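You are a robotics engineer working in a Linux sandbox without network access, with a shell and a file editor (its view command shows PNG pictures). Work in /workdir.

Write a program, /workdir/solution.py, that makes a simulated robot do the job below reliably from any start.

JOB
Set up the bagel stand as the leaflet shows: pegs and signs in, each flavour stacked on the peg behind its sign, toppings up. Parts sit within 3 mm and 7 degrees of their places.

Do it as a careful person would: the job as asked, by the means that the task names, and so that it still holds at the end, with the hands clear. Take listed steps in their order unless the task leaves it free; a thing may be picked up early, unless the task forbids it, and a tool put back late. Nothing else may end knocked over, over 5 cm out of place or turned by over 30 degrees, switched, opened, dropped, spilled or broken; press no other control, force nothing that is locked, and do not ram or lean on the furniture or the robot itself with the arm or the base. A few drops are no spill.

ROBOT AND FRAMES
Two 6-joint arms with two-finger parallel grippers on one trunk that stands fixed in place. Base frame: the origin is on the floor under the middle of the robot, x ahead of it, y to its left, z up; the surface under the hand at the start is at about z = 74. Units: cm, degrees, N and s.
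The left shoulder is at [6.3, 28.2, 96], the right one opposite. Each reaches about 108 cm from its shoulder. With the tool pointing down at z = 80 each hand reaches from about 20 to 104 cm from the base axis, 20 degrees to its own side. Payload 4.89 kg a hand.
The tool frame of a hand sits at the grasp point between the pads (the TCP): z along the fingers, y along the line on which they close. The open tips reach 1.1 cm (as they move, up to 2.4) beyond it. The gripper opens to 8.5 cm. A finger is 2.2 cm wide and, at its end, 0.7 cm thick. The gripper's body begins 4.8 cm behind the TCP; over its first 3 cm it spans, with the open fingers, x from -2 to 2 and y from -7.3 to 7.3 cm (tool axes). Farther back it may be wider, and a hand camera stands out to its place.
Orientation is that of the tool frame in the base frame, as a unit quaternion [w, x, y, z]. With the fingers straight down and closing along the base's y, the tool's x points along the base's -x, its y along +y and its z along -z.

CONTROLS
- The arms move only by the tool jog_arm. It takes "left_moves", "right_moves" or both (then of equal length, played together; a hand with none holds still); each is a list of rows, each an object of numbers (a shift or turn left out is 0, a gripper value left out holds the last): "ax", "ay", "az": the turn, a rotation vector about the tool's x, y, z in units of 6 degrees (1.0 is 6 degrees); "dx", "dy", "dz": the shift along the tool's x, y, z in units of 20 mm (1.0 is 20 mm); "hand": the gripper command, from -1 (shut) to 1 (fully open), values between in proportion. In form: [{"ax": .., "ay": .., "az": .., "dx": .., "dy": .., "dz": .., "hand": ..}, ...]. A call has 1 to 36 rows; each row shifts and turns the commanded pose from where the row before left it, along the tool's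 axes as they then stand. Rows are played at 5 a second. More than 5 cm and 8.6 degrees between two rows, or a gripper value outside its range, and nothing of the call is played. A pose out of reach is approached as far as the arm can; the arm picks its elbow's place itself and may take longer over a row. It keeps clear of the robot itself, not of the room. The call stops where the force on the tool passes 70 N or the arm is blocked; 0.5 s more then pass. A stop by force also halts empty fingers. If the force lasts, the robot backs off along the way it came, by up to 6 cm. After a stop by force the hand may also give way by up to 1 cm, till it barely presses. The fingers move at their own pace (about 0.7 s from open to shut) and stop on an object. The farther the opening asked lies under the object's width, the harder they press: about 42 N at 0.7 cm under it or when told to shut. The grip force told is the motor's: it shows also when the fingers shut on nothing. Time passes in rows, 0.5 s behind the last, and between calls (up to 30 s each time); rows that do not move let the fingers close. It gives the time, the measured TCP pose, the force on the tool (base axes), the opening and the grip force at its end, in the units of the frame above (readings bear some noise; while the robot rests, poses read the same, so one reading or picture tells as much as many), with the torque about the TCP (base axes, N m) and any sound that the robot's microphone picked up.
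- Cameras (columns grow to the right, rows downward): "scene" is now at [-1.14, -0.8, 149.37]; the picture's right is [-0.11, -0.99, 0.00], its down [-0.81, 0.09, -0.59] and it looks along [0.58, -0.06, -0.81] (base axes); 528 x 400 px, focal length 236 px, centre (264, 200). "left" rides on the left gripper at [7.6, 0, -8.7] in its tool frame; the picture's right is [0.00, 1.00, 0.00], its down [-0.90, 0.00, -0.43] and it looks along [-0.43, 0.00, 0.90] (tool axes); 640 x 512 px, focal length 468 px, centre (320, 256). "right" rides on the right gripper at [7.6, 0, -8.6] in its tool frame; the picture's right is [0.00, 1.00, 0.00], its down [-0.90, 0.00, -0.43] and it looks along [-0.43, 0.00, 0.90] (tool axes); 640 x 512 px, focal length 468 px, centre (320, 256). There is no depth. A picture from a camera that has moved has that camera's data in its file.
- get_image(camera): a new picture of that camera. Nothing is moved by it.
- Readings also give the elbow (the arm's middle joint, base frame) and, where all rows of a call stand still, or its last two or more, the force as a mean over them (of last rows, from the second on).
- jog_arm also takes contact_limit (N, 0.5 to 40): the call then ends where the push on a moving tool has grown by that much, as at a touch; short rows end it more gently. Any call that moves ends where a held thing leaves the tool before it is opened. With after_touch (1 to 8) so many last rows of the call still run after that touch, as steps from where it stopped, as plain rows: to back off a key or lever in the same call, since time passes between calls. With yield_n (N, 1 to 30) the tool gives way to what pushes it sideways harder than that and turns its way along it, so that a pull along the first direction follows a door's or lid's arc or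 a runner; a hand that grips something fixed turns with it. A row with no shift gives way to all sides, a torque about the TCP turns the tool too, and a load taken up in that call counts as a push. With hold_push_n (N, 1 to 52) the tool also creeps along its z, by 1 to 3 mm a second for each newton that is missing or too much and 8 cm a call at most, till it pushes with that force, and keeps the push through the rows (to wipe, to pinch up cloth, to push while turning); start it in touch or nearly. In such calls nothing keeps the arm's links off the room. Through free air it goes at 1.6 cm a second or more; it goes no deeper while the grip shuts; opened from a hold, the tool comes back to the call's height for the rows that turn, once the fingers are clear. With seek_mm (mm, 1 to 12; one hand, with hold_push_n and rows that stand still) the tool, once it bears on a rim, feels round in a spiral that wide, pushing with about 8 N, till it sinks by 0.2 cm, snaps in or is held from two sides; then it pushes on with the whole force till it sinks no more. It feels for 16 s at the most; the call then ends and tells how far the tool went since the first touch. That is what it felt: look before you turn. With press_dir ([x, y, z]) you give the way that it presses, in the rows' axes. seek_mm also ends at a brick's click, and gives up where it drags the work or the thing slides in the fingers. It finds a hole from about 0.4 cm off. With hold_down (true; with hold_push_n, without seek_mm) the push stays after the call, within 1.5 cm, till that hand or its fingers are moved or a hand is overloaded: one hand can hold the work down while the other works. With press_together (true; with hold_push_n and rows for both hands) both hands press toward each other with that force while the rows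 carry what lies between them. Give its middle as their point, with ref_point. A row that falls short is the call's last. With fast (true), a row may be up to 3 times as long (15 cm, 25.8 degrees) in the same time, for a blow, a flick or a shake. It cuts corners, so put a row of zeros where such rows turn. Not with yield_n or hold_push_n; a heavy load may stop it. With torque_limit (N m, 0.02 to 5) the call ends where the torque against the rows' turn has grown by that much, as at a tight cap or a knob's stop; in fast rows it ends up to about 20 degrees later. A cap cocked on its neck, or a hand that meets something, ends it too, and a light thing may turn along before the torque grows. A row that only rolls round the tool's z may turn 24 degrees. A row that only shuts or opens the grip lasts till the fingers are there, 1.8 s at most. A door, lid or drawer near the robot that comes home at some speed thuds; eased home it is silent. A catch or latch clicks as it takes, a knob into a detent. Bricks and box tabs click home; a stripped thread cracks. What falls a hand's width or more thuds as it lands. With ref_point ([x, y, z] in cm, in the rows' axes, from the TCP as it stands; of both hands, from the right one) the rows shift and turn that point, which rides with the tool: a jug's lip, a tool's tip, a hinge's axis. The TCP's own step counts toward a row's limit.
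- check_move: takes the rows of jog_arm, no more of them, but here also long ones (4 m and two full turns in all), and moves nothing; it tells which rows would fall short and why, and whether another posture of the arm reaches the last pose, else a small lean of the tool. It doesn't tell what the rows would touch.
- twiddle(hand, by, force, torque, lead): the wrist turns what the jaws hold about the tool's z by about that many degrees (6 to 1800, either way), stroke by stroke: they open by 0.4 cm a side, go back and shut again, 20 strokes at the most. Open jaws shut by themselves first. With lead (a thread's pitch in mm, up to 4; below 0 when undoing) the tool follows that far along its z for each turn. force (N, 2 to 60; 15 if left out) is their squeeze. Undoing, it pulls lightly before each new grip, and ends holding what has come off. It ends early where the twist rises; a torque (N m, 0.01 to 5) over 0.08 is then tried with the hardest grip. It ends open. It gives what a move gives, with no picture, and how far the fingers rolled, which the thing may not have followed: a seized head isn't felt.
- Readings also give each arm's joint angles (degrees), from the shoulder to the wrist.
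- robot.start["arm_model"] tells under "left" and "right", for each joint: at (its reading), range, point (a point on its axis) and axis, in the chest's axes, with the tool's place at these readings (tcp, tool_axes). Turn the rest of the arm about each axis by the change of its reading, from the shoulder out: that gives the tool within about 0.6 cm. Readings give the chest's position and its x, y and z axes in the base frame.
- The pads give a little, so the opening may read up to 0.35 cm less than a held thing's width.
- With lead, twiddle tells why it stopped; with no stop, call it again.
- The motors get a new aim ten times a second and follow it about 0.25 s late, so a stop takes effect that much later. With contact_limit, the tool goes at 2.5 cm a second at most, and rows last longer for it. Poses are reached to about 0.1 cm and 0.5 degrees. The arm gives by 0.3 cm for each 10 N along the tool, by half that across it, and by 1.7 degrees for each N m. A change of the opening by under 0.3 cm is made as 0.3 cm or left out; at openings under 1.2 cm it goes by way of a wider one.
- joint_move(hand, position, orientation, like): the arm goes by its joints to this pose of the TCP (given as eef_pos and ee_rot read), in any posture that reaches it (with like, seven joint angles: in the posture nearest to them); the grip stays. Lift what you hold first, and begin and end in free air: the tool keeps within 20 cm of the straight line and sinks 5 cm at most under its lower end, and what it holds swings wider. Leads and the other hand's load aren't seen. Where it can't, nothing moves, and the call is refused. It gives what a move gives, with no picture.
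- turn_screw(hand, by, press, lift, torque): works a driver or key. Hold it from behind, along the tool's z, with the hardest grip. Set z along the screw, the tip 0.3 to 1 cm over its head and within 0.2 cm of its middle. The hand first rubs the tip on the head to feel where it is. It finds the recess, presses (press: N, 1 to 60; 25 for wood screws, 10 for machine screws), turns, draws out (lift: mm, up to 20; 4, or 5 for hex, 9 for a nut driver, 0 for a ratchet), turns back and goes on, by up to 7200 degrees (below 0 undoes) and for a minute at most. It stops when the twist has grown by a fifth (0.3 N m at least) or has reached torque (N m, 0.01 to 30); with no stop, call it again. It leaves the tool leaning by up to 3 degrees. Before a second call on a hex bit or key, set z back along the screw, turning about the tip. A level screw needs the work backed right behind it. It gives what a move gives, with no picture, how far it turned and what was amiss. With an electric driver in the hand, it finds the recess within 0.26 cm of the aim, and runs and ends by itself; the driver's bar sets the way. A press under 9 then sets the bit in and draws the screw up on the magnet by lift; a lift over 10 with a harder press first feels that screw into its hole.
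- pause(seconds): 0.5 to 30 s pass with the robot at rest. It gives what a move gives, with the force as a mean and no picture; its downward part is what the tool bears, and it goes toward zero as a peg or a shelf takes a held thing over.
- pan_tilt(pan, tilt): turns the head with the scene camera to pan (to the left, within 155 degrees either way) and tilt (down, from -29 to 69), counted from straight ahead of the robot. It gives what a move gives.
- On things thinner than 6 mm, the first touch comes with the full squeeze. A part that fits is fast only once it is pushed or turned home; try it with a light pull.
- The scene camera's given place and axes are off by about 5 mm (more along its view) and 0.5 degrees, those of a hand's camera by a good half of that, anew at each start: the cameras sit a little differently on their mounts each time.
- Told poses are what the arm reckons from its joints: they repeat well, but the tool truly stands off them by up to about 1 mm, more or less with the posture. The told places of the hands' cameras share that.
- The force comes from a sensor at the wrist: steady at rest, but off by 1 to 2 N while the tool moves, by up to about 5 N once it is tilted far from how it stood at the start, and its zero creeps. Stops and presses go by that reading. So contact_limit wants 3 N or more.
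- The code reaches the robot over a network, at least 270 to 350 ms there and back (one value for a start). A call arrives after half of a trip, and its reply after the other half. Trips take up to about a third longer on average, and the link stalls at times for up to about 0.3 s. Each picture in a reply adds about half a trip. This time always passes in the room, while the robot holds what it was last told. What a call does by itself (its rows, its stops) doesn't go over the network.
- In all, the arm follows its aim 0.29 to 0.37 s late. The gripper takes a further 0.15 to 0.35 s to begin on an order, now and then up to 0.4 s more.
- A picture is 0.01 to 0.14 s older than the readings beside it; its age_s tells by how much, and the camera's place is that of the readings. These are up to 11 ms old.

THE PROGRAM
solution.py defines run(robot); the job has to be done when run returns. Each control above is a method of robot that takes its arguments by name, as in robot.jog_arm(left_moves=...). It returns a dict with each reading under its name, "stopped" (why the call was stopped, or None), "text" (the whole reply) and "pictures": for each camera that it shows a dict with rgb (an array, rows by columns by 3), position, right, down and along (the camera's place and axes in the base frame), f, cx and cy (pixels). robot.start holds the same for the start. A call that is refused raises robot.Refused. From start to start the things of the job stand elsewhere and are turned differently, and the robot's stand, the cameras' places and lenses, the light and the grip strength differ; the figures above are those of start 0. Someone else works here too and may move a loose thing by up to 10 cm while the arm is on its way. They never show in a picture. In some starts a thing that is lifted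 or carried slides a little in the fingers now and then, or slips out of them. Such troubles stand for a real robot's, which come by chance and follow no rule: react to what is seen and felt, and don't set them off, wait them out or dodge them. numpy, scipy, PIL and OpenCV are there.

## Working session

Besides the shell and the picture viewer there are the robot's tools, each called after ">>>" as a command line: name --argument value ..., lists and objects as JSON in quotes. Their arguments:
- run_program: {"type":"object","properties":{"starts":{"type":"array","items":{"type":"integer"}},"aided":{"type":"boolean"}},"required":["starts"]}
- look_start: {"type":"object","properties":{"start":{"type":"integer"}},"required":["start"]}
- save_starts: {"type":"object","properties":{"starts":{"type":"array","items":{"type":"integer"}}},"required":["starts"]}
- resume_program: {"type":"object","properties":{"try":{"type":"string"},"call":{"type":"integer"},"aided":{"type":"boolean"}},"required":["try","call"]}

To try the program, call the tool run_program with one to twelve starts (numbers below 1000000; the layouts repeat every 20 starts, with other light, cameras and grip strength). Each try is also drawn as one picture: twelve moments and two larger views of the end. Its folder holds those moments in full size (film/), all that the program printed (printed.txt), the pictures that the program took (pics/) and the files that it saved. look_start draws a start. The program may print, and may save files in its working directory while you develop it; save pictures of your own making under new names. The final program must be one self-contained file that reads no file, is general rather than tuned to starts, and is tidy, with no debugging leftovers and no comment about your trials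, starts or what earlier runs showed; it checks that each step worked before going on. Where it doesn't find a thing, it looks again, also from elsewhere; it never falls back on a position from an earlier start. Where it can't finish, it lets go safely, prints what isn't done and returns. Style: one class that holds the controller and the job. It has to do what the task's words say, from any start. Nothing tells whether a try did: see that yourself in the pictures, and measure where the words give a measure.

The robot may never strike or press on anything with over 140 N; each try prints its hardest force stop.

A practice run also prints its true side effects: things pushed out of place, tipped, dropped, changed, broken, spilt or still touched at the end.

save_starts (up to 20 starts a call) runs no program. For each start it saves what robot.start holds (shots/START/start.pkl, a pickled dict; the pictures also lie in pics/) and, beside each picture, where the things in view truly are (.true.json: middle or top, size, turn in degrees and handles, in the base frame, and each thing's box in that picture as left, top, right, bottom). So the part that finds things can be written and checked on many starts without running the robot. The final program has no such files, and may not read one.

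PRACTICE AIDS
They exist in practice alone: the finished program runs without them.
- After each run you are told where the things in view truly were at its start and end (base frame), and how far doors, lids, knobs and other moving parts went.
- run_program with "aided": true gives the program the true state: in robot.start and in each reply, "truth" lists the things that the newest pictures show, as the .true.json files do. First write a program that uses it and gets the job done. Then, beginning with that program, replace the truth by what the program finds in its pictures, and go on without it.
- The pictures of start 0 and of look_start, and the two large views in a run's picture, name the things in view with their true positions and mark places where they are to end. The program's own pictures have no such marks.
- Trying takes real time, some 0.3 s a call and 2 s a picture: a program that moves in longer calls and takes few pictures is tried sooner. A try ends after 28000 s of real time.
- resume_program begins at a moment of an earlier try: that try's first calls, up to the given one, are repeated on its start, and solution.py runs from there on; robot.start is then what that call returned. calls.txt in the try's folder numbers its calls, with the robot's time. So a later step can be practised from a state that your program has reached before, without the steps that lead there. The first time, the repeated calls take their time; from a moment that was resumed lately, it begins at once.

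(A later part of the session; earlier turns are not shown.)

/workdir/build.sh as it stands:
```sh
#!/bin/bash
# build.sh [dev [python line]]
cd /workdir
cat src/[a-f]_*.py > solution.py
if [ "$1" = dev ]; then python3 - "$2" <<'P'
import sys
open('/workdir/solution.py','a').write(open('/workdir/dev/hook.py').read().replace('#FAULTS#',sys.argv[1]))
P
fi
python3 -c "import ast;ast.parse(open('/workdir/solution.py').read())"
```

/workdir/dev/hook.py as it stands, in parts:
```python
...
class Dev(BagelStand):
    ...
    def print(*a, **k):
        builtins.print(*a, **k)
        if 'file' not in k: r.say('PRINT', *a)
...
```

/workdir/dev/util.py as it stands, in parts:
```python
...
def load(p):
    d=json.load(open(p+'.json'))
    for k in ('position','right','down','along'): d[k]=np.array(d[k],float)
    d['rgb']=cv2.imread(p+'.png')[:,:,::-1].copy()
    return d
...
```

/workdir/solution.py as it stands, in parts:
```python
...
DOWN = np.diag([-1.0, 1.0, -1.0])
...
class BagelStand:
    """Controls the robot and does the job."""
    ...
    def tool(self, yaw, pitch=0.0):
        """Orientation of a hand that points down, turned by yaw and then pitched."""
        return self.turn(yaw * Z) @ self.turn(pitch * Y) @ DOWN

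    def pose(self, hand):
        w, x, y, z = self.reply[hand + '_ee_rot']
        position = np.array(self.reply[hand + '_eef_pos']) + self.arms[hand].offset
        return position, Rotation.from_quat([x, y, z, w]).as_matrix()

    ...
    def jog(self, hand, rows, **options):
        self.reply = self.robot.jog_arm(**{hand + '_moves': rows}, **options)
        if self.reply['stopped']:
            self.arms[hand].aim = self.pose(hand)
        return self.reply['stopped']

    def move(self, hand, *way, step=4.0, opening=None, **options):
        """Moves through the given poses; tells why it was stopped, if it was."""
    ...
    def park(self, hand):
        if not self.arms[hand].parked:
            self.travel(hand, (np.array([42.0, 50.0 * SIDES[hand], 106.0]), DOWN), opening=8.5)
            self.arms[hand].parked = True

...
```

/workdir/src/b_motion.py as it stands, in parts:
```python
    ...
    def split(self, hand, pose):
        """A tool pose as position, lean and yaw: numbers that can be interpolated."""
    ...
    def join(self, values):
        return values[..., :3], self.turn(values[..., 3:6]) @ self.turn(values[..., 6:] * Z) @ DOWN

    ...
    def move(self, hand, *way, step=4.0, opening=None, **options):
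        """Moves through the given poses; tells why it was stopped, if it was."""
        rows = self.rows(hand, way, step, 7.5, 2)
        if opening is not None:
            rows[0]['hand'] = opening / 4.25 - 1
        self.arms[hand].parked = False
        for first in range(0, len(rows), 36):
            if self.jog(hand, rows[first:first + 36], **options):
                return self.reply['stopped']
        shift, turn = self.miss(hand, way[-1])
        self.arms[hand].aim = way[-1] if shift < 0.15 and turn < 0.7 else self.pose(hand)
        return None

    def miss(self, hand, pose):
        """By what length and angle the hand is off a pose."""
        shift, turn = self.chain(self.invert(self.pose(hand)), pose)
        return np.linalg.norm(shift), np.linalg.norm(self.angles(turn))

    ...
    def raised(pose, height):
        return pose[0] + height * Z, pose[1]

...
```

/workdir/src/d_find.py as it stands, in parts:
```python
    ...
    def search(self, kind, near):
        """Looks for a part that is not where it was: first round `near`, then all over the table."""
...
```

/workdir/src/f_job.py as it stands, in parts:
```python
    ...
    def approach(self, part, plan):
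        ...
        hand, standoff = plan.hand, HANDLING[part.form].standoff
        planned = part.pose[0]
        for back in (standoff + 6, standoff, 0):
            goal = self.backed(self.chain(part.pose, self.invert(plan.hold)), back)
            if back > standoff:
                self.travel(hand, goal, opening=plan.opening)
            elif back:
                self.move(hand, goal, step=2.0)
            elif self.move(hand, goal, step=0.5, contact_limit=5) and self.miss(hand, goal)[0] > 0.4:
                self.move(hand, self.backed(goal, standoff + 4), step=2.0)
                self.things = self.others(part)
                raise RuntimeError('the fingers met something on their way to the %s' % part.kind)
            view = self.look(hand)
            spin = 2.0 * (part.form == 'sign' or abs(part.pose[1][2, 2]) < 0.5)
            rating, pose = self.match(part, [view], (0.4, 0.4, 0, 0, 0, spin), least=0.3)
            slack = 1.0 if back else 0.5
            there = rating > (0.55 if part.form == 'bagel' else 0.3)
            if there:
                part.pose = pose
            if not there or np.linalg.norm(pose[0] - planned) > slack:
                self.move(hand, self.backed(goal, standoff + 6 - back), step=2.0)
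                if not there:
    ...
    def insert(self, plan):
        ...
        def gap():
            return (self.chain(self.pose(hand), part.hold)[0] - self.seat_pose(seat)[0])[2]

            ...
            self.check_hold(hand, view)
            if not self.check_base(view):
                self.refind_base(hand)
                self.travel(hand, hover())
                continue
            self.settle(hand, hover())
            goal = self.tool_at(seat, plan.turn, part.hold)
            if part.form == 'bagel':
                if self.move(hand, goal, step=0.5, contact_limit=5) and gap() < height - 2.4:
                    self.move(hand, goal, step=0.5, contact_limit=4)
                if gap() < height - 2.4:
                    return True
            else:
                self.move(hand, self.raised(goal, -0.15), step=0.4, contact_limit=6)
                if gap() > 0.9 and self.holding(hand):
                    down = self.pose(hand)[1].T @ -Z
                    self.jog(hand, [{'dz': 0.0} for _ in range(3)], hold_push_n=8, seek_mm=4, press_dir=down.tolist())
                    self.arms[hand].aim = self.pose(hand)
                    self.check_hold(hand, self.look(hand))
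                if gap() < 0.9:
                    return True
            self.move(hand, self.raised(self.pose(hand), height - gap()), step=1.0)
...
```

```bash
cd /workdir; awk '$1>=117 && $1<=127 || $1>=133&&$1<=148 || $1>=303&&$1<=313' runs/014_start0/trace.txt | cut -c1-220; python3 - <<'E'
import pickle
L=pickle.load(open('/workdir/runs/014_start0/log.pkl','rb'))
for e in L:
    if 120<=e['n']<=148: print(e['n'],[(t['centre'],t['tilt']) for t in e['truth'] if t['name'] in('flax bagel','short peg') and abs(t['centre'][1]-3)<2 and t['centre'][0]<55])
print([t for t in L[41]['truth'] if t['name']=='flax bagel'][0])
E
```

```text
 117  260.6     jog r 6 [42.2  26.79 76.68] w 6.63 0.1 F [-0.4  0.2  0.6] {'contact_limit': 5}  
 118  260.6   look 40 right approach<attempt<fill
 118  260.6     match flax bagel approach 0.88 moved [ 0. -0. -0.] [-0.  0.  0.] err [-0.03  0.01 -0.  ] tilt 0
 119  263.5     jog r 5 [42.2  26.79 76.71] w 5.31 3.8 F [-0.6  0.7  1.1]   
 120  265.3     jog r 4 [42.17 26.79 79.32] w 5.31 3.5 F [-0.4  0.3 -0.7]   
 121  270.5     jog r 21 [49.77  2.95 87.35] w 5.31 4.4 F [-0.3  0.4  0.2]   
 122  270.5   look 41 right insert<attempt<fill
 122  270.5     match flax bagel check_hold 0.74 moved [ 0.06 -0.03 -0.01] [-0.1  0.2 -0. ] err [0.01 0.02 0.03] tilt 0
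 122  270.5     match base check_base 0.99 moved [-0.04  0.03  0.  ] [ 0.  0. -0.] err [0.01 0.01 0.  ] tilt 0
 123  274.6     jog r 13 [49.63  3.09 80.96] w 5.31 3.3 F [-0.1  0.5  0. ] {'contact_limit': 5}  
 124  276.9     jog r 5 [49.65  3.08 80.98] w 6.6 0.1 F [-0.5  0.5  0.3]   
 125  278.4     jog r 2 [49.63  3.1  82.97] w 6.6 0.1 F [-0.2  0.2 -0.1]   
 126  279.8     jog r 2 [49.63  2.98 88.98] w 6.6 0.1 F [-0.4  0.1  0. ]   
 127  279.8   look 42 right verify<attempt<fill
 127  279.8     match flax bagel seated 0.81 moved [-0.12  0.06 -0.07] [ 0.   0.1 -0. ] err [ 0.14  0.04 -0.07] tilt 0
 127  279.8 ATTEMPT flax bagel [-8.8  2.   6.3]
 133  290.3     jog r 6 [ 64.97 -27.88  76.65] w 6.6 0.0 F [-0.5 -0.1  0.3] {'contact_limit': 5}  
 134  290.3   look 45 right approach<attempt<fill
 134  290.3     match flax bagel approach 0.81 moved [ 0.01  0.02 -0.  ] [-0.  0.  0.] err [ 0.05  0.01 -0.  ] tilt 0
 135  293.3     jog r 5 [ 64.97 -27.88  76.64] w 5.28 0.0 F [-0.7  0.3  0.7]  stopped in row 5 (right hand): the held thing left the tool; the commanded pose is now the measured one 
 136  295.2     jog r 5 [ 64.97 -27.88  76.65] w 5.28 0.1 F [-0.5 -0.1  0.4]   
 137  297.6     jog r 5 [ 64.97 -27.88  76.65] w 5.67 0.0 F [-0.6  0.6  0.5]   
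 138  299.9     jog r 5 [ 64.97 -27.88  76.65] w 5.16 1.6 F [-0.5  0.2  0.5]   
 139  302.3     jog r 5 [ 64.97 -27.88  76.65] w 5.52 0.0 F [-0.5  0.4  0.7]   
 140  304.7     jog r 5 [ 64.97 -27.88  76.67] w 5.07 3.8 F [-1.1  0.4  0.9]   
 141  306.5     jog r 4 [ 64.95 -27.85  79.26] w 5.07 3.4 F [-0.1  0.2 -0.4]   
 142  312.2     jog r 23 [49.84  3.05 87.35] w 5.07 3.2 F [-0.1  0.7  0.3]   
 143  312.2   look 46 right insert<attempt<fill
 143  312.2     match flax bagel check_hold 0.67 moved [ 0.05  0.02 -0.06] [-0.2  0.   0. ] err [ 0.04  0.1  -0.08] tilt 0
 143  312.2     match base check_base 0.99 moved [0.01 0.01 0.  ] [-0.  0. -0.] err [0.03 0.02 0.  ] tilt 0
 144  315.5     jog r 9 [49.83  2.98 83.05] w 5.07 3.7 F [-0.2  0.5  0.7] {'contact_limit': 5}  
 145  317.9     jog r 5 [49.83  2.98 83.06] w 6.63 0.0 F [-0.4  0.2  0.9]   
 146  319.3     jog r 2 [49.85  2.95 84.99] w 6.63 0.2 F [-0.3  0.8 -0.1]   
 147  320.7     jog r 2 [49.73  2.9  91.03] w 6.63 0.0 F [-0.2  0.9 -0.3]   
 148  320.7   look 47 right verify<attempt<fill
 148  320.7     match flax bagel seated 0.88 moved [-0.01 -0.05 -0.13] [-0. -0.  0.] err [ 0.07  0.13 -0.13] tilt 0
 148  320.7 ATTEMPT sesame bagel [0.  2.  2.3]
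 303  598.2   look 92 right approach<attempt<fill
 303  598.2     match flax sign approach 0.62 moved [ 0.    0.04 -0.  ] [-0.  -0.   0.1] err [ 0.09  0.05 -0.  ] tilt 0
 304  601.0     jog r 5 [ 62.06 -13.54  79.01] w 5.61 20.1 F [-0.3  0.2  0.1]   
 305  602.8     jog r 4 [ 62.15 -13.59  81.58] w 5.61 20.9 F [-0.6  0.6 -0.1]   
 306  610.2     jog r 32 [43.58  2.36 81.85] w 5.61 20.2 F [-0.6  0.   0.5]   
 307  610.2   look 93 right insert<attempt<fill
 307  610.2     match flax sign check_hold 0.97 moved [ 0.02 -0.05 -0.1 ] [ 0.  -1.  -0.1] err [ 0.13  0.02 -0.06] tilt 0
 307  610.2     match base check_base 0.98 moved [-0.06 -0.05 -0.  ] [-0. -0. -0.] err [ 0.02 -0.04  0.  ] tilt 0
 308  611.8     jog r 1 [43.5   2.36 81.95] w 5.61 20.4 F [-0.5  0.4 -0.1]   
 309  614.4     jog r 7 [43.51  2.36 79.42] w 5.61 20.5 F [-0.5  0.4  0.3] {'contact_limit': 6} stopped in row 7 (right hand): the force on the tool changed by as much as was asked; the commanded pose now lies on the row
 310  616.8     jog r 5 [43.51  2.36 79.43] w 6.72 0.1 F [-0.7  0.5 -0.1]   
 311  618.2     jog r 2 [43.6   2.34 81.41] w 6.72 0.1 F [-0.6  0.3 -0.3]   
 312  619.5     jog r 2 [43.66  2.32 87.4 ] w 6.72 0.1 F [-0.6  0.4  0. ]   
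 313  619.5   look 94 right verify<attempt<fill
 313  619.5     match flax sign seated 1.00 moved [0.18 0.08 0.12] [-0.1  0.6  0. ] err [0.08 0.02 0.12] tilt 5
 313  619.5 ATTEMPT sesame sign [ 0.  -4.4  2. ]
122 [([49.9, 2.9, 77.6], 0), ([49.8, 2.9, 86.0], 0), ([49.9, 3.0, 79.6], 0)]
127 [([49.9, 2.9, 77.6], 0), ([49.6, 3.0, 79.6], 0), ([49.9, 3.0, 79.6], 0)]
130 [([49.9, 2.9, 77.6], 0), ([49.6, 3.0, 79.6], 0), ([49.9, 3.0, 79.6], 0)]
132 [([49.9, 2.9, 77.6], 0), ([49.6, 3.0, 79.6], 0), ([49.9, 3.0, 79.6], 0)]
134 [([49.9, 2.9, 77.6], 0), ([49.6, 3.0, 79.6], 0), ([49.9, 3.0, 79.6], 0)]
143 [([49.9, 2.9, 77.6], 0), ([49.6, 3.0, 79.6], 0), ([49.8, 2.9, 86.1], 0), ([49.9, 3.0, 79.6], 0)]
148 [([49.9, 2.9, 77.6], 0), ([49.6, 3.0, 79.6], 0), ([49.8, 2.8, 81.6], 0), ([49.9, 3.0, 79.6], 0)]
{'name': 'flax bagel', 'centre': [49.9, 2.9, 77.6], 'size': [5.3, 5.6, 2.0], 'yaw': -90.0, 'tilt': 0, 'foot_top_z': [76.6, 78.6]}
```

```bash
cd /workdir; cat src/[a-f]_*.py > solution.py; cat >> solution.py <<'E'

def run(robot):
    np.set_printoptions(suppress=True,precision=2,linewidth=200)
    s=BagelStand(robot); h='right'; s.park('left')
    for x,y,yw in ((50,3,46),(52,-15,-20),(45,-5,10)):
        R=s.tool(yw); g=lambda z:(np.array([x,y,z*1.]),R)
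        def go(z,trim=False,**k):
            rows=s.rows(h,[g(z)],k.pop('step',4),7.5,0) if not trim else None
            if trim:
                s.arms[h].aim=(s.pose(h)[0],s.arms[h].aim[1]); rows=s.rows(h,[g(z)],k.pop('step',4),7.5,0)
            s.jog(h,rows,**k); s.arms[h].aim=g(z)
            return str(s.pose(h)[0]-g(z)[0])+('T' if trim else '')
        s.move(h,(np.array([60,-30,100.]),DOWN)); s.move(h,g(100)); s.arms[h].aim=g(100)
        print(go(100),go(93,step=.5,contact_limit=5),go(92.8),go(92.6),go(92.4,1),go(92.2,1),go(92,1),go(89.5,step=.4,contact_limit=6),go(89.3,1),go(95),go(94.8,1),go(92,1,step=.4,contact_limit=6))
E
```

```text
(no output)
```

>>> run_program --starts '[0]' --aided true

```text
start 0: the program ran to its end; ended at 76 s after 43 calls; force stops 0; side effects: none; picture: runs/015_start0/film.png
truly, at the start (base frame, cm): marble stand base middle [48.8, -6.0, 75.3], turned -84.0 degrees; short peg middle [65.7, -4.5, 79.2], turned -86.0 degrees; flax sign middle [62.0, -13.8, 76.9], turned -86.0 degrees; flax bagel middle [55.9, 19.8, 75.4], turned -86.0 degrees; flax bagel middle [42.3, 26.7, 75.4], turned -16.0 degrees; flax bagel middle [64.8, -27.9, 75.4], turned 62.0 degrees; long peg middle [66.4, -13.5, 80.2], turned -86.0 degrees; sesame sign middle [60.7, 4.2, 76.9], turned -86.0 degrees; sesame bagel middle [38.5, 18.5, 75.4], turned -61.0 degrees; sesame bagel middle [50.9, 27.4, 75.4], turned 9.0 degrees; sesame bagel middle [56.3, -29.9, 75.4], turned 87.0 degrees; sesame bagel middle [53.6, -38.4, 75.4], turned 157.0 degrees; short peg middle [65.1, 4.5, 79.2], turned -86.0 degrees; beetroot sign middle [61.4, -4.8, 76.9], turned -86.0 degrees; beetroot bagel middle [47.2, 19.2, 75.4], turned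 -36.0 degrees; beetroot bagel middle [47.7, -31.6, 75.4], turned 42.0 degrees
truly, at the end (base frame, cm): marble stand base middle [48.8, -6.0, 75.3], turned -84.0 degrees; short peg middle [65.7, -4.5, 79.2], turned -86.0 degrees; flax sign middle [62.0, -13.8, 76.9], turned -86.0 degrees; flax bagel middle [55.9, 19.8, 75.4], turned -86.0 degrees; flax bagel middle [42.3, 26.7, 75.4], turned -16.0 degrees; flax bagel middle [64.8, -27.9, 75.4], turned 62.0 degrees; long peg middle [66.4, -13.5, 80.2], turned -86.0 degrees; sesame sign middle [60.7, 4.2, 76.9], turned -86.0 degrees; sesame bagel middle [38.5, 18.5, 75.4], turned -61.0 degrees; sesame bagel middle [50.9, 27.4, 75.4], turned 9.0 degrees; sesame bagel middle [56.3, -29.9, 75.4], turned 87.0 degrees; sesame bagel middle [53.6, -38.4, 75.4], turned 157.0 degrees; short peg middle [65.1, 4.5, 79.2], turned -86.0 degrees; beetroot sign middle [61.4, -4.8, 76.9], turned -86.0 degrees; beetroot bagel middle [47.2, 19.2, 75.4], turned -36.0 degrees; beetroot bagel middle [47.7, -31.6, 75.4], turned 42.0 degrees
[ 0.   -0.02 -0.04] [ 0.03  0.   -0.02] [0.05 0.01 0.  ] [0.03 0.   0.  ] [ 0.04  0.   -0.01]T [-0.05  0.01  0.01]T [-0.01 -0.01  0.  ]T [ 0.    0.01 -0.04] [-0.01 -0.02  0.  ]T [ 0.03  0.02 -0.02] [-0.08 -0.06  0.07]T [-0.05  0.01 -0.09]T
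[-0.01 -0.01 -0.05] [ 0.01 -0.01 -0.04] [ 0.   -0.03 -0.05] [ 0.03 -0.01 -0.05] [ 0.01 -0.02  0.06]T [-0.09 -0.01 -0.05]T [0.02 0.09 0.05]T [0.04 0.04 0.03] [ 0.01  0.03 -0.07]T [ 0.01  0.05 -0.03] [ 0.01 -0.05 -0.02]T [ 0.05  0.03 -0.03]T
[0.02 0.02 0.  ] [ 0.03  0.04 -0.01] [ 0.03  0.03 -0.01] [ 0.04  0.05 -0.02] [ 0.02 -0.04 -0.03]T [-0.08 -0.06  0.07]T [ 0.04  0.07 -0.06]T [ 0.05  0.08 -0.08] [ 0.01 -0.04  0.01]T [0.04 0.   0.07] [-0.06 -0.01 -0.06]T [ 0.02 -0.01  0.01]T
```

```bash
cd /workdir; ls runs/014_start0 runs/014_start0/film; cat runs/014_start0/printed.txt; ls runs/014_start0/pics | tail -4
python3 - <<'E'
p='/workdir/src/b_motion.py'; s=open(p).read()
s=s.replace("""        shift, turn = self.miss(hand, way[-1])
        self.arms[hand].aim = way[-1] if shift < 0.15 and turn < 0.7 else self.pose(hand)
        return None
""","""        # Rows count from the commanded pose, which is not told: keep an estimate of it.
        share = 1.0 if np.any(np.greater(self.miss(hand, way[-1]), (0.25, 1.2))) else 0.45
        self.arms[hand].aim = self.join(share * self.split(hand, self.pose(hand))
                                        + (1 - share) * self.split(hand, way[-1]))
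        return None
""")
open(p,'w').write(s)
p='/workdir/src/f_job.py'; s=open(p).read()
s=s.replace("""                if self.move(hand, goal, step=0.5, contact_limit=5) and gap() < height - 2.4:
                    self.move(hand, goal, step=0.5, contact_limit=4)
                if gap() < height - 2.4:
                    return True
""","""                self.move(hand, goal, step=0.5, contact_limit=5)
                if gap() < height - 2.4:
                    if self.miss(hand, goal)[0] > 0.1:
                        self.move(hand, goal, step=0.5, contact_limit=4)
                    return True
""")
s=s.replace("self.move(hand, self.raised(goal, -0.15), step=0.4, contact_limit=6)","self.move(hand, self.raised(goal, -0.1), step=0.3, contact_limit=16 if part.form == 'peg' else 7)")
open(p,'w').write(s)
E
cat > dev/sum.py <<'E'
import pickle,sys,glob,re,numpy as np
np.set_printoptions(suppress=True,linewidth=200,precision=2)
COL={'flax':-1,'sesame':0,'beetroot':1}
for d in sorted(glob.glob(f'/workdir/runs/{sys.argv[1]}*')):
    T=open(d+'/trace.txt').read().split('\n'); L=pickle.load(open(d+'/log.pkl','rb'))
    print('==',d.split('/')[-1],' | '.join(l.split()[0]+' '+l.split('PRINT')[1].strip()[:110] for l in T if 'PRINT' in l))
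    mins={}
    for l in T:
        m=re.search(r'match (.*) (approach|check_hold|check_base|seated) (\d\.\d\d)',l)
        if m and float(m[3])>.02: mins.setdefault(m[2][-4:]+'-'+m[1].split()[-1][:3],[]).append(float(m[3]))
    print('   min',' '.join(f'{k}:{min(v):.2f}' for k,v in sorted(mins.items())),'seeks',[l.split()[0] for l in T if 'seek_mm' in l],'maxgrip',max([float(m[2]) for l in T for m in [re.search(r'\] w ([45]\.\d+) (\d+\.\d+)',l)] if m and float(m[2])<12]+[0]))
    tr=[e['truth'] for e in L if e['truth']]
    if not tr: continue
    b=[t for u in tr for t in u if 'base' in t['name']]; moved=np.subtract(b[-1]['centre'],b[0]['centre']); b=b[-1]; a=np.radians(b['yaw']); R=np.array([[np.cos(a),-np.sin(a)],[np.sin(a),np.cos(a)]])
    fin={}
    for u in tr:
        for t in u:
            if 'base' in t['name']: continue
            l=R.T@np.subtract(t['centre'],b['centre'])[:2]; c=round(l[0]/8.8); k=t['name'].split()[1]
            e=l-[c*8.8,-4.4 if k=='sign' else 2]
            if np.linalg.norm(e)<1 and abs(c)<2:
                z=t['centre'][2]; key=(k[0],c,round((z-77.6)/2) if k=='bagel' else 0); fin[key]=(np.linalg.norm(e),t['tilt'],z)
    print('   base moved',moved,' '.join(f"{k[0]}{k[1]+1}{k[2] if k[0]=='b' else ''}:{v[0]*100:.0f}"+(f"/{v[1]}" if v[1] else '') for k,v in sorted(fin.items()) if k[2]<(4 if k[1]==0 else 3)))
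E
python3 dev/sum.py 014; ./build.sh dev
```

```text
runs/014_start0:
calls.txt
film
film.png
log.pkl
pics
printed.txt
solution.py
trace.txt

runs/014_start0/film:
00_0s.png
01_30s.png
02_64s.png
03_89s.png
04_132s.png
05_178s.png
06_236s.png
07_302s.png
08_381s.png
09_475s.png
10_588s.png
11_693s.png
The bagel stand is set up.
clock 693 cpu 22 calls 357 pics 113 attempts 17
399_right.json
399_right.png
400_right.json
400_right.png
== 014_start0 357 The bagel stand is set up. | 357 clock 693 cpu 22 calls 357 pics 113 attempts 17
   min ated-bag:0.64 ated-peg:0.77 ated-sig:1.00 base-bas:0.24 hold-bag:0.51 hold-peg:0.54 hold-sig:0.97 oach-bag:0.79 oach-peg:0.65 oach-sig:0.54 seeks ['48', '67', '88'] maxgrip 4.4
   base moved [0. 0. 0.] b00:7 b01:27 b02:18 b10:14 b11:13 b12:1 b13:9 b20:10 b22:26 p0:5 p1:1 p2:11 s0:10/5 s1:16 s2:6
```

>>> run_program --starts '[1,7,10,13]' --aided true

```text
start 1: the program ran to its end; ended at 796 s after 405 calls; force stops 0; side effects: none; picture: runs/016_start1/film.png
truly, at the start (base frame, cm): marble stand base middle [46.4, -3.2, 75.3], turned -176.0 degrees; short peg middle [68.3, 0.5, 79.2], turned -90.0 degrees; flax sign middle [63.9, -8.5, 76.9], turned -90.0 degrees; flax bagel middle [64.0, 22.3, 75.4], turned -117.0 degrees; flax bagel middle [55.9, 35.3, 75.4], turned -47.0 degrees; flax bagel middle [63.2, -21.4, 75.4], turned 70.0 degrees; long peg middle [68.3, -8.5, 80.2], turned -90.0 degrees; sesame sign middle [63.9, 9.5, 76.9], turned -90.0 degrees; sesame bagel middle [48.5, 30.1, 75.4], turned -92.0 degrees; sesame bagel middle [63.7, 31.5, 75.4], turned -22.0 degrees; sesame bagel middle [55.1, -24.4, 75.4], turned 95.0 degrees; sesame bagel middle [53.6, -33.3, 75.4], turned 165.0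 degrees; short peg middle [68.3, 9.5, 79.2], turned -90.0 degrees; beetroot sign middle [63.9, 0.5, 76.9], turned -90.0 degrees; beetroot bagel middle [56.3, 26.3, 75.4], turned -67.0 degrees; beetroot bagel middle [46.8, -27.3, 75.4], turned 50.0 degrees
truly, at the end (base frame, cm): marble stand base middle [46.4, -3.2, 75.3], turned -176.0 degrees; short peg middle [37.8, -5.8, 79.6], turned -86.0 degrees; flax sign middle [54.8, 1.8, 77.3], turned -176.0 degrees; flax bagel middle [55.4, -4.6, 77.6], turned -114.0 degrees; flax bagel middle [55.3, -4.7, 79.6], turned -86.0 degrees; flax bagel middle [55.4, -4.7, 81.6], turned 68.0 degrees; long peg middle [46.5, -5.2, 80.6], turned -89.0 degrees; sesame sign middle [46.1, 1.2, 77.3], turned -176.0 degrees; sesame bagel middle [46.5, -5.2, 77.6], turned -138.0 degrees; sesame bagel middle [46.6, -5.2, 79.6], turned -64.0 degrees; sesame bagel middle [46.6, -5.1, 83.6], turned 136.0 degrees; sesame bagel middle [46.5, -5.2, 81.6], turned -171.0 degrees; beetroot sign middle [37.3, 0.6, 77.3], turned -176.0 degrees; beetroot bagel middle [37.8, -6.0, 77.6], turned -63.0 degrees; beetroot bagel middle [37.8, -5.9, 81.6], turned 41.0 degrees; beetroot bagel middle [37.8, -5.9, 79.6], turned 159.0 degrees
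The bagel stand is set up.
clock 796 cpu 27 calls 405 pics 130 attempts 19

start 7: the program ran to its end; ended at 2288 s after 1051 calls; force stops 0; side effects: none; picture: runs/016_start7/film.png
truly, at the start (base frame, cm): marble stand base middle [44.8, -5.7, 75.3], turned 55.0 degrees; short peg middle [69.9, -7.4, 79.2], turned -96.0 degrees; flax sign middle [64.5, -15.9, 76.9], turned -96.0 degrees; flax bagel middle [59.4, 20.7, 75.4], turned -82.0 degrees; flax bagel middle [45.4, 26.7, 75.4], turned -12.0 degrees; flax bagel middle [66.9, -32.1, 75.4], turned 41.0 degrees; long peg middle [68.9, -16.4, 80.2], turned -96.0 degrees; sesame sign middle [66.4, 2.0, 76.9], turned -96.0 degrees; sesame bagel middle [42.2, 18.3, 75.4], turned -57.0 degrees; sesame bagel middle [54.0, 28.0, 75.4], turned 13.0 degrees; sesame bagel middle [58.3, -30.8, 75.4], turned 66.0 degrees; sesame bagel middle [52.7, -37.8, 75.4], turned 136.0 degrees; short peg middle [70.8, 1.5, 79.2], turned -96.0 degrees; beetroot sign middle [65.5, -7.0, 76.9], turned -96.0 degrees; beetroot bagel middle [50.8, 19.6, 75.4], turned -32.0 degrees; beetroot bagel middle [49.7, -29.3, 75.4], turned 21.0 degrees
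truly, at the end (base frame, cm): marble stand base middle [44.8, -5.7, 75.3], turned 55.0 degrees; short peg middle [48.3, 2.6, 79.6], turned -97.0 degrees; flax sign middle [41.8, -14.3, 77.5], turned 55.0 degrees; flax bagel middle [37.9, -11.7, 77.6], turned -82.0 degrees; flax bagel middle [38.0, -11.6, 79.6], turned -18.0 degrees; flax bagel middle [38.1, -11.7, 81.6], turned 45.0 degrees; long peg middle [43.1, -4.5, 80.6], turned -98.0 degrees; sesame sign middle [48.4, -8.2, 77.3], turned 55.0 degrees; sesame bagel middle [43.2, -4.6, 79.6], turned -56.0 degrees; sesame bagel middle [43.2, -4.6, 77.6], turned 9.0 degrees; sesame bagel middle [43.1, -4.5, 81.6], turned 64.0 degrees; sesame bagel middle [43.1, -4.6, 83.6], turned 137.0 degrees; short peg middle [38.1, -11.7, 79.6], turned -96.0 degrees; beetroot sign middle [52.0, 0.0, 77.6], turned 55.0 degrees; beetroot bagel middle [48.2, 2.5, 77.6], turned -41.0 degrees; beetroot bagel middle [48.2, 2.5, 79.6], turned 22.0 degrees
Not in place: flax sign, beetroot sign
clock 2288 cpu 91 calls 1051 pics 430 attempts 50

start 10: the program ran to its end; ended at 834 s after 417 calls; force stops 0; side effects: none; picture: runs/016_start10/film.png
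truly, at the start (base frame, cm): marble stand base middle [48.7, -6.1, 75.3], turned 171.0 degrees; short peg middle [73.9, 3.7, 79.2], turned -99.0 degrees; flax sign middle [68.3, -4.5, 76.9], turned -99.0 degrees; flax bagel middle [58.1, 19.4, 75.4], turned -97.0 degrees; flax bagel middle [46.0, 28.8, 75.4], turned -27.0 degrees; flax bagel middle [65.4, -26.1, 75.4], turned 49.0 degrees; long peg middle [72.6, -5.2, 80.2], turned -99.0 degrees; sesame sign middle [70.9, 13.3, 76.9], turned -99.0 degrees; sesame bagel middle [40.8, 21.5, 75.4], turned -72.0 degrees; sesame bagel middle [54.7, 27.9, 75.4], turned -2.0 degrees; sesame bagel middle [56.7, -26.0, 75.4], turned 74.0 degrees; sesame bagel middle [52.2, -33.7, 75.4], turned 144.0 degrees; short peg middle [75.3, 12.6, 79.2], turned -99.0 degrees; beetroot sign middle [69.6, 4.4, 76.9], turned -99.0 degrees; beetroot bagel middle [49.5, 20.6, 75.4], turned -47.0 degrees; beetroot bagel middle [48.0, -25.8, 75.4], turned 29.0 degrees
truly, at the end (base frame, cm): marble stand base middle [48.6, -6.1, 75.3], turned 171.0 degrees; short peg middle [39.6, -6.7, 79.6], turned -103.0 degrees; flax sign middle [58.0, -3.1, 77.3], turned 171.0 degrees; flax bagel middle [57.0, -9.5, 77.6], turned -135.0 degrees; flax bagel middle [56.9, -9.5, 81.6], turned -20.0 degrees; flax bagel middle [57.0, -9.4, 79.6], turned 39.0 degrees; long peg middle [48.3, -8.1, 80.6], turned -94.0 degrees; sesame sign middle [49.4, -1.7, 77.3], turned 171.0 degrees; sesame bagel middle [48.3, -8.0, 83.6], turned -69.0 degrees; sesame bagel middle [48.4, -8.0, 81.6], turned -4.0 degrees; sesame bagel middle [48.4, -8.0, 79.6], turned 64.0 degrees; sesame bagel middle [48.3, -8.0, 77.6], turned 143.0 degrees; short peg middle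 [57.0, -9.5, 79.6], turned -100.0 degrees; beetroot sign middle [40.6, -0.4, 77.3], turned 171.0 degrees; beetroot bagel middle [39.6, -6.7, 77.6], turned -37.0 degrees; beetroot bagel middle [39.7, -6.7, 81.6], turned 67.0 degrees
survey found 19
beetroot bagel: the beetroot bagel slipped out
sesame sign: the fingers met something on their way to the sesame sign
The bagel stand is set up.
clock 834 cpu 30 calls 417 pics 131 attempts 20

start 13: the program ran to its end; ended at 738 s after 377 calls; force stops 0; side effects: none; picture: runs/016_start13/film.png
truly, at the start (base frame, cm): marble stand base middle [43.6, 3.5, 75.3], turned 8.0 degrees; short peg middle [68.3, 2.6, 79.2], turned -83.0 degrees; flax sign middle [65.1, -6.9, 76.9], turned -83.0 degrees; flax bagel middle [62.8, 22.6, 75.4], turned -93.0 degrees; flax bagel middle [50.1, 31.1, 75.4], turned -23.0 degrees; flax bagel middle [71.8, -20.9, 75.4], turned 76.0 degrees; long peg middle [69.4, -6.4, 80.2], turned -83.0 degrees; sesame sign middle [62.9, 11.0, 76.9], turned -83.0 degrees; sesame bagel middle [45.4, 23.4, 75.4], turned -68.0 degrees; sesame bagel middle [58.7, 30.8, 75.4], turned 2.0 degrees; sesame bagel middle [64.0, -24.8, 75.4], turned 101.0 degrees; sesame bagel middle [63.5, -33.8, 75.4], turned 171.0 degrees; short peg middle [67.2, 11.5, 79.2], turned -83.0 degrees; beetroot sign middle [64.0, 2.0, 76.9], turned -83.0 degrees; beetroot bagel middle [54.1, 23.1, 75.4], turned -43.0 degrees; beetroot bagel middle [56.2, -28.6, 75.4], turned 56.0 degrees
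truly, at the end (base frame, cm): marble stand base middle [43.6, 3.5, 75.3], turned 8.0 degrees; short peg middle [52.1, 6.8, 79.6], turned -82.0 degrees; flax sign middle [35.4, -1.9, 77.3], turned 8.0 degrees; flax bagel middle [34.6, 4.5, 79.6], turned -97.0 degrees; flax bagel middle [34.6, 4.4, 81.6], turned -13.0 degrees; flax bagel middle [34.7, 4.3, 77.6], turned 86.0 degrees; long peg middle [43.4, 5.6, 80.6], turned -83.0 degrees; sesame sign middle [44.2, -0.7, 77.3], turned 8.0 degrees; sesame bagel middle [43.3, 5.7, 83.6], turned -59.0 degrees; sesame bagel middle [43.3, 5.6, 81.6], turned 1.0 degrees; sesame bagel middle [43.3, 5.9, 79.6], turned 139.0 degrees; sesame bagel middle [43.3, 5.7, 77.6], turned -161.0 degrees; beetroot sign middle [53.0, 0.3, 77.3], turned 8.0 degrees; beetroot bagel middle [52.1, 6.9, 77.6], turned -40.0 degrees; beetroot bagel middle [52.0, 6.9, 79.6], turned 53.0 degrees; beetroot bagel middle [52.0, 6.7, 81.6], turned 146.0 degrees
survey found 17
The bagel stand is set up.
clock 737 cpu 28 calls 377 pics 124 attempts 19
```

```bash
cd /workdir; python3 dev/sum.py 016; cat > dev/tr.sh <<'E'
#!/bin/bash
# tr.sh run from to [grep -v pattern]
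awk -v a=$2 -v b=$3 '$1>=a && $1<=b {$2="";print}' /workdir/runs/$1/trace.txt | grep -v "${4:-zzzz}" | sed -e 's/stopped in row/STOP/; s/the force on the tool changed.*/touch/; s/; the commanded pose.*//; s/, .press_dir.*]}//; s/<attempt<fill//' | cut -c1-${W:-170}
E
chmod +x dev/tr.sh; grep -n 'ATTEMPT' runs/016_start7/trace.txt | awk '{print $2,$5,$6}' | tr '\n' ';'
```

```text
== 016_start1 405 The bagel stand is set up. | 405 clock 796 cpu 27 calls 405 pics 130 attempts 19
   min ated-bag:0.29 ated-peg:0.92 ated-sig:0.95 base-bas:0.04 hold-bag:0.51 hold-peg:0.96 hold-sig:0.44 oach-bag:0.67 oach-peg:0.78 oach-sig:0.22 seeks ['354'] maxgrip 6.1
   base moved [0. 0. 0.] b00:8 b01:12 b02:14 b10:4 b11:6 b12:4 b13:11 b20:19 b22:10 p0:8 p1:4 p2:4 s0:7 s1:1 s2:3
== 016_start10 33 survey found 19 | 268 beetroot bagel: the beetroot bagel slipped out | 368 sesame sign: the fingers met something on their way to the sesame sign | 417 The bagel stand is set up. | 417 clock 834 cpu 30 calls 417 pics 131 attempts 20
   min ated-bag:0.57 ated-peg:0.66 ated-sig:0.62 base-bas:0.20 hold-bag:0.57 hold-peg:0.58 hold-sig:0.93 oach-bag:0.11 oach-peg:0.59 oach-sig:0.49 seeks ['64', '83'] maxgrip 6.4
   base moved [-0.1  0.   0. ] b00:5 b01:6 b02:9 b10:8 b11:14 b12:14 b13:8 b20:0 b22:10 p0:5 p1:3 p2:0 s0:4 s1:12 s2:2
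== 016_start13 33 survey found 17 | 377 The bagel stand is set up. | 377 clock 737 cpu 28 calls 377 pics 124 attempts 19
   min ated-bag:0.56 ated-peg:0.91 ated-sig:1.00 base-bas:0.06 hold-bag:0.65 hold-peg:0.92 hold-sig:0.39 oach-bag:0.13 oach-peg:0.58 oach-sig:0.72 seeks ['325', '344'] maxgrip 6.0
   base moved [0. 0. 0.] b00:10 b01:24 b02:14 b10:22 b11:42 b12:12 b13:22 b20:20 b21:20 p0:10 p1:14 p2:11 s0:21/5 s1:16/5 s2:10
== 016_start7 1051 Not in place: flax sign, beetroot sign | 1051 clock 2288 cpu 91 calls 1051 pics 430 attempts 50
   min ated-bag:0.32 ated-peg:0.96 ated-sig:0.23 base-bas:0.16 hold-bag:0.58 hold-peg:0.94 hold-sig:0.97 oach-bag:0.76 oach-peg:0.62 oach-sig:0.56 seeks [] maxgrip 6.3
   base moved [0. 0. 0.] b00:22 b01:20 b02:6 b10:6 b11:6 b12:8 b13:8 b20:16 b21:16 p0:6 p1:8 p2:11 s0:16 s1:2 s2:17
34 short peg;50 long peg;67 short peg;83 flax bagel;102 flax bagel;118 flax bagel;138 sesame bagel;159 sesame bagel;175 sesame bagel;195 sesame bagel;216 beetroot bagel;234 beetroot bagel;255 beetroot bagel;271 flax sign;306 flax sign;326 flax sign;346 flax sign;366 flax sign;386 flax sign;406 flax sign;426 flax sign;446 flax sign;466 sesame sign;483 beetroot sign;518 beetroot sign;538 beetroot sign;558 beetroot sign;578 beetroot sign;598 beetroot sign;618 beetroot sign;638 beetroot sign;658 beetroot sign;684 flax sign;704 flax sign;724 flax sign;744 flax sign;764 flax sign;784 flax sign;804 flax sign;824 flax sign;844 flax sign;864 beetroot sign;884 beetroot sign;904 beetroot sign;924 beetroot sign;944 beetroot sign;964 beetroot sign;984 beetroot sign;2184.7 sign [;2230.2 sign [;
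```

```bash
cd /workdir; dev/tr.sh 016_start7 271 327; python3 - <<'E'
import pickle
L=pickle.load(open('/workdir/runs/016_start7/log.pkl','rb'))
for i,e in enumerate(L):
    if 275<=e['n']<=330: print(i,e['n'],[(t['centre'],t['tilt']) for t in e['truth'] if t['name'] in('flax sign',)],end=';')
E
```

```text
271  look 80 right verify
271  match beetroot bagel seated 1.00 moved [0.01 0.02 0.02] [-0.1 -0. -0. ] err [0.1 0.12 2.02] tilt 0
271  ATTEMPT flax sign [-8.8 -4.4 2. ]
272  plan right 2.33 seat [ 64.62 -15.98 78.93 0. 0. -0. -5.62] [ 43.21 -15.42 79.33 0. 0. -0. 144.28]
273  jog r 10 [ 64.65 -15.95 88.36] w 6.7 0.1 F [-0.5 0.2 -0.4]
274  look 81 right approach
274  match flax sign approach 0.78 moved [ 0.04 -0.01 0. ] [ 0. 0. -0.1] err [0.16 0.01 0. ] tilt 0
275  jog r 4 [ 64.72 -15.92 82.37] w 6.7 0.0 F [-0.8 -0.1 0.2]
276  look 82 right approach
276  match flax sign approach 0.67 moved [-0.08 -0.06 0. ] [-0. -0. 0.] err [ 0.08 -0.04 0. ] tilt 0
277  jog r 7 [ 64.67 -16. 79.12] w 6.7 0.1 F [-0.7 -0.1 -0.4] {'contact_limit': 5}
278  look 83 right approach
278  match flax sign approach 0.58 moved [0.04 0.02 0. ] [ 0. 0. -0.1] err [ 0.12 -0.03 0. ] tilt 0
279  jog r 5 [ 64.67 -16.01 79.12] w 5.59 6.1 F [-1. 0.1 -0.5]
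280  jog r 4 [ 64.65 -16.01 81.69] w 5.59 5.3 F [-0.1 0.1 -0.3]
281  jog r 27 [ 43.16 -15.32 82.03] w 5.59 6.0 F [-0.6 0.6 -0.3]
282  look 84 right insert
282  match flax sign check_hold 0.97 moved [-0.01 -0. -0.44] [ 2.6 3.8 -0.1] err [-0. 0.06 -0.43] tilt 0
282  match base check_base 1.00 moved [ 0.09 -0.02 -0. ] [ 0. -0. 0.2] err [ 0.07 -0.03 -0. ] tilt 0
283  jog r 1 [ 43.07 -15.29 82.41] w 5.59 6.3 F [-0.6 -0.4 -0.7]
284  jog r 9 [ 43.19 -15.34 80.83] w 5.59 19.4 F [ 0. -0.7 -0.1] {'contact_limit': 7} STOP 8 (right hand): touch
285  jog r 5 [ 43.08 -15.33 80.81] w 6.73 0.1 F [-0.3 -0.6 -0.9]
286  jog r 2 [ 42.96 -15.22 82.8 ] w 6.73 0.1 F [-0.5 -0.4 -1.4]
287  jog r 2 [ 42.61 -14.98 88.79] w 6.73 0.0 F [-0.9 -0.5 -0.7]
288  look 85 right verify
288  match flax sign seated 0.25 moved [-0.01 0.03 0. ] [ 0. -0. -0.] err [ 1.52 -1.12 -0.2 ] tilt 65
289  jog r 6 [ 46.68 -19.45 92.63] w 8.51 0.0 F [-0.4 0.6 -0.4]
290  look 86 right view<verify<attempt
290  match base check_base 0.86 moved [ 0.02 -0.02 -0. ] [-0. 0. 0.1] err [ 0.08 -0.05 -0. ] tilt 0
290  match flax sign seated 0.34 moved [-0.02 -0.01 -0. ] [ 0.1 -0. 0. ] err [ 1.54 -1.17 -0.2 ] tilt 65
291  jog r 8 [ 45.26 -15.95 93.37] w 8.51 0.1 F [-0.2 -0.6 -0.8]
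292  look 87 right view<verify<attempt
292  match base check_base 0.84 moved [0.03 0.01 0. ] [-0. -0. 0.1] err [ 0.12 -0.03 -0. ] tilt 0
292  match flax sign seated 0.31 moved [ 0. 0.02 -0. ] [-0.1 0. -0. ] err [ 1.61 -1.14 -0.2 ] tilt 65
293  jog r 8 [ 46.7 -19.42 92.68] w 8.51 0.1 F [-0.2 0.3 0.1]
294  look 88 right view<verify<recover
294  match base check_base 0.86 moved [-0.04 -0.01 -0. ] [-0. 0. -0.] err [ 0.07 -0.04 -0. ] tilt 0
294  match flax sign seated 0.32 moved [-0.02 -0. -0. ] [ 0. -0. 0.] err [ 1.54 -1.16 -0.2 ] tilt 65
295  jog r 8 [ 45.3 -15.99 93.44] w 8.51 0.0 F [-0.3 -1. -0.8]
296  look 89 right view<verify<recover
296  match base check_base 0.85 moved [0.01 0.01 0. ] [-0. -0. 0.] err [ 0.09 -0.03 -0. ] tilt 0
296  match flax sign seated 0.32 moved [-0. 0.02 -0. ] [-0. 0. -0.] err [ 1.57 -1.13 -0.2 ] tilt 65
297  jog r 23 [ 42.17 -15.89 106.92] w 8.51 0.1 F [-1.3 0.8 1.2]
298  look 90 right view<search<recover
298  detect rack [90] 0.92 [67.9 -7.7 74.9] 0.65 [ 75.8 -17.4 74.9] 0.57 [ 76.2 -14.2 74.9]
298  detect tray [90] 0.93 [ 57.8 -34.7 74.6] 0.70 [ 52.7 -38.4 74.6] 0.42 [ 54.1 -29.7 74.6]
298  detect leaflet [90] 0.40 [31.7 11.6 76. ] 0.39 [37.2 2.7 76. ] 0.38 [ 49.2 -34.8 76. ]
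298  detect flax sign [90] 0.97 [ 41.7 -14.2 77.1] 0.94 [ 41.8 -14.2 76.3] 0.92 [ 41.5 -14.2 78.4]
299  jog r 14 [38.03 -8.17 92.75] w 8.51 0.1 F [-0.3 -0.3 -0.9]
300  look 91 right view<inspect<search
301  jog r 14 [ 35.86 -16.49 93.16] w 8.51 0.0 F [ 0. -0.7 -1. ]
302  look 92 right view<inspect<search
303  jog r 7 [ 43.68 -13.41 94.13] w 8.51 0.1 F [-1.3 1. 0.9]
304  look 93 right view<inspect<search
305  jog r 15 [ 43.17 -21.17 92.72] w 8.51 0.1 F [-0.1 1.2 0.9]
306  look 94 right view<inspect<search
306  detect flax sign [91, 92, 93, 94] 0.99 [ 41.8 -14.4 77.5] 0.99 [ 41.8 -14.4 77.5] 0.99 [ 41.8 -14.4 77.5]
306  match flax sign inspect 0.96 moved [-0. 0. -0.02] [-0.3 -0.2 -0.1] err [ 0.03 -0.06 0.01] tilt 65
306  match flax sign inspect 0.96 moved [-0. 0. -0.] [-0. -0. 0.] err [ 0.03 -0.06 0.01] tilt 65
306  top flax sign p93 0.198 seen 1.00 halves 8 284 z [-0.73 0.53 0.43]
306  inspect flax sign [ 41.72 -14.2 77.1 ] -> (array([ 41.83, -14.36, 77.51]), array([0.02, 0.9 , 0.43]), 'err [ 0.03 -0.06 0.01] tilt 65')
306  ATTEMPT flax sign [-8.8 -4.4 2. ]
307  plan right 8.67 seat [ 40.78 -13.59 78.75 -3.3 -2.91 0. -35.34] [ 43.81 -15.77 79.02 34.79 48.89 -0. -35.43]
308  jog r 22 [ 40.31 -13.07 88.14] w 6.73 0.1 F [-0.3 -1. -0.4]
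309  look 95 right approach
309  match flax sign approach 0.89 moved [ 0.01 0.02 -0. ] [ 0. -0. -0.5] err [ 0.04 -0.04 0.01] tilt 65
310  jog r 4 [ 40.61 -13.38 82.09] w 6.73 0.0 F [-0.4 -0.4 -0.1]
311  look 96 right approach
311  match flax sign approach 0.00 moved [0. 0. 0.] [0. 0. 0.] err [ 0.04 -0.04 0.01] tilt 65
312  jog r 4 [ 40.29 -13.07 88.19] w 6.73 0.1 F [-0.3 -0.8 -0.6]
313  jog r 26 [ 46.74 -19.46 92.62] w 8.51 0.1 F [0.2 1. 0. ]
314  look 97 right view<verify<recover
314  match base check_base 0.86 moved [ 0. -0. -0.] [-0. 0. -0.] err [ 0.09 -0.03 -0. ] tilt 0
314  match flax sign seated 0.33 moved [-0.02 -0.01 -0. ] [ 0. -0. 0.] err [ 1.55 -1.16 -0.2 ] tilt 65
315  jog r 8 [ 45.3 -15.97 93.39] w 8.51 0.0 F [ 0.4 -0.1 -0.8]
316  look 98 right view<verify<recover
316  match base check_base 0.85 moved [-0.02 0. 0. ] [-0. -0. 0.1] err [ 0.07 -0.03 -0. ] tilt 0
316  match flax sign seated 0.32 moved [-0.01 0.02 -0. ] [-0. 0. -0.] err [ 1.55 -1.14 -0.2 ] tilt 65
317  jog r 23 [ 40.74 -14.83 106.97] w 8.51 0.1 F [-0.5 0.5 0.3]
318  look 99 right view<search<recover
318  detect rack [99] 0.69 [68. -7.7 74.9] 0.65 [ 75.9 -17.3 74.9] 0.55 [ 76.6 -10.3 74.9]
318  detect tray [99] 0.83 [ 57.9 -34.8 74.6] 0.65 [ 52.7 -38.5 74.6] 0.40 [ 54.1 -29.8 74.6]
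318  detect leaflet [99] 0.32 [36.9 3.8 76. ] 0.32 [18.8 7.7 76. ] 0.28 [35.6 6.7 76. ]
318  detect flax sign [99] 0.98 [ 41.9 -14.2 76.1] 0.98 [ 41.8 -14.2 76.3] 0.98 [ 41.9 -14.3 76.6]
319  jog r 15 [38.14 -8.18 91.82] w 8.51 0.0 F [ 0.2 -0.5 -0.7]
320  look 100 right view<inspect<search
321  jog r 14 [ 36.02 -16.51 92.11] w 8.51 0.1 F [ 0.2 -0.2 -1.2]
322  look 101 right view<inspect<search
323  jog r 7 [ 43.95 -13.36 93.16] w 8.51 0.1 F [-0.3 0.8 1.3]
324  look 102 right view<inspect<search
325  jog r 15 [ 43.27 -21.2 91.77] w 8.51 0.1 F [0.2 0.7 0.1]
326  look 103 right view<inspect<search
326  detect flax sign [100, 101, 102, 103] 0.99 [ 41.8 -14.4 77.5] 0.99 [ 41.8 -14.4 77.5] 0.99 [ 41.8 -14.4 77.6]
326  match flax sign inspect 0.96 moved [ 0.01 -0. -0.02] [-0. -0.1 -0.1] err [ 0.02 -0.05 0.01] tilt 65
326  match flax sign inspect 0.96 moved [ 0. 0. -0.] [ 0. -0. -0.] err [ 0.02 -0.05 0.01] tilt 65
326  top flax sign p93 0.200 seen 1.00 halves 288 9 z [-0.73 0.53 0.43] FLIPPED
326  inspect flax sign [ 41.89 -14.22 76.12] -> (array([ 41.82, -14.35, 77.51]), array([0.01, 0.9 , 0.43]), 'err [ 0.02 -0.05 0.01] tilt 65')
326  ATTEMPT flax sign [-8.8 -4.4 2. ]
327  plan right 8.69 seat [ 40.76 -13.58 78.74 -3.23 -3.08 0. -35.34] [ 43.8 -15.77 79.02 34.75 48.91 -0. -35.39]
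82 276 [([64.5, -16.0, 76.9], 0)];83 278 [([64.5, -16.0, 76.9], 0)];84 282 [([43.2, -15.4, 79.8], 0)];85 288 [([41.8, -14.3, 77.5], 65)];86 290 [([41.8, -14.3, 77.5], 65)];87 292 [([41.8, -14.3, 77.5], 65)];88 294 [([41.8, -14.3, 77.5], 65)];89 296 [([41.8, -14.3, 77.5], 65)];90 298 [([41.8, -14.3, 77.5], 65)];91 300 [([41.8, -14.3, 77.5], 65)];92 302 [([41.8, -14.3, 77.5], 65)];93 304 [([41.8, -14.3, 77.5], 65)];94 306 [([41.8, -14.3, 77.5], 65)];95 309 [([41.8, -14.3, 77.5], 65)];96 311 [([41.8, -14.3, 77.5], 65)];97 314 [([41.8, -14.3, 77.5], 65)];98 316 [([41.8, -14.3, 77.5], 65)];99 318 [([41.8, -14.3, 77.5], 65)];100 320 [([41.8, -14.3, 77.5], 65)];101 322 [([41.8, -14.3, 77.5], 65)];102 324 [([41.8, -14.3, 77.5], 65)];103 326 [([41.8, -14.3, 77.5], 65)];104 329 [([41.8, -14.3, 77.5], 65)];
```

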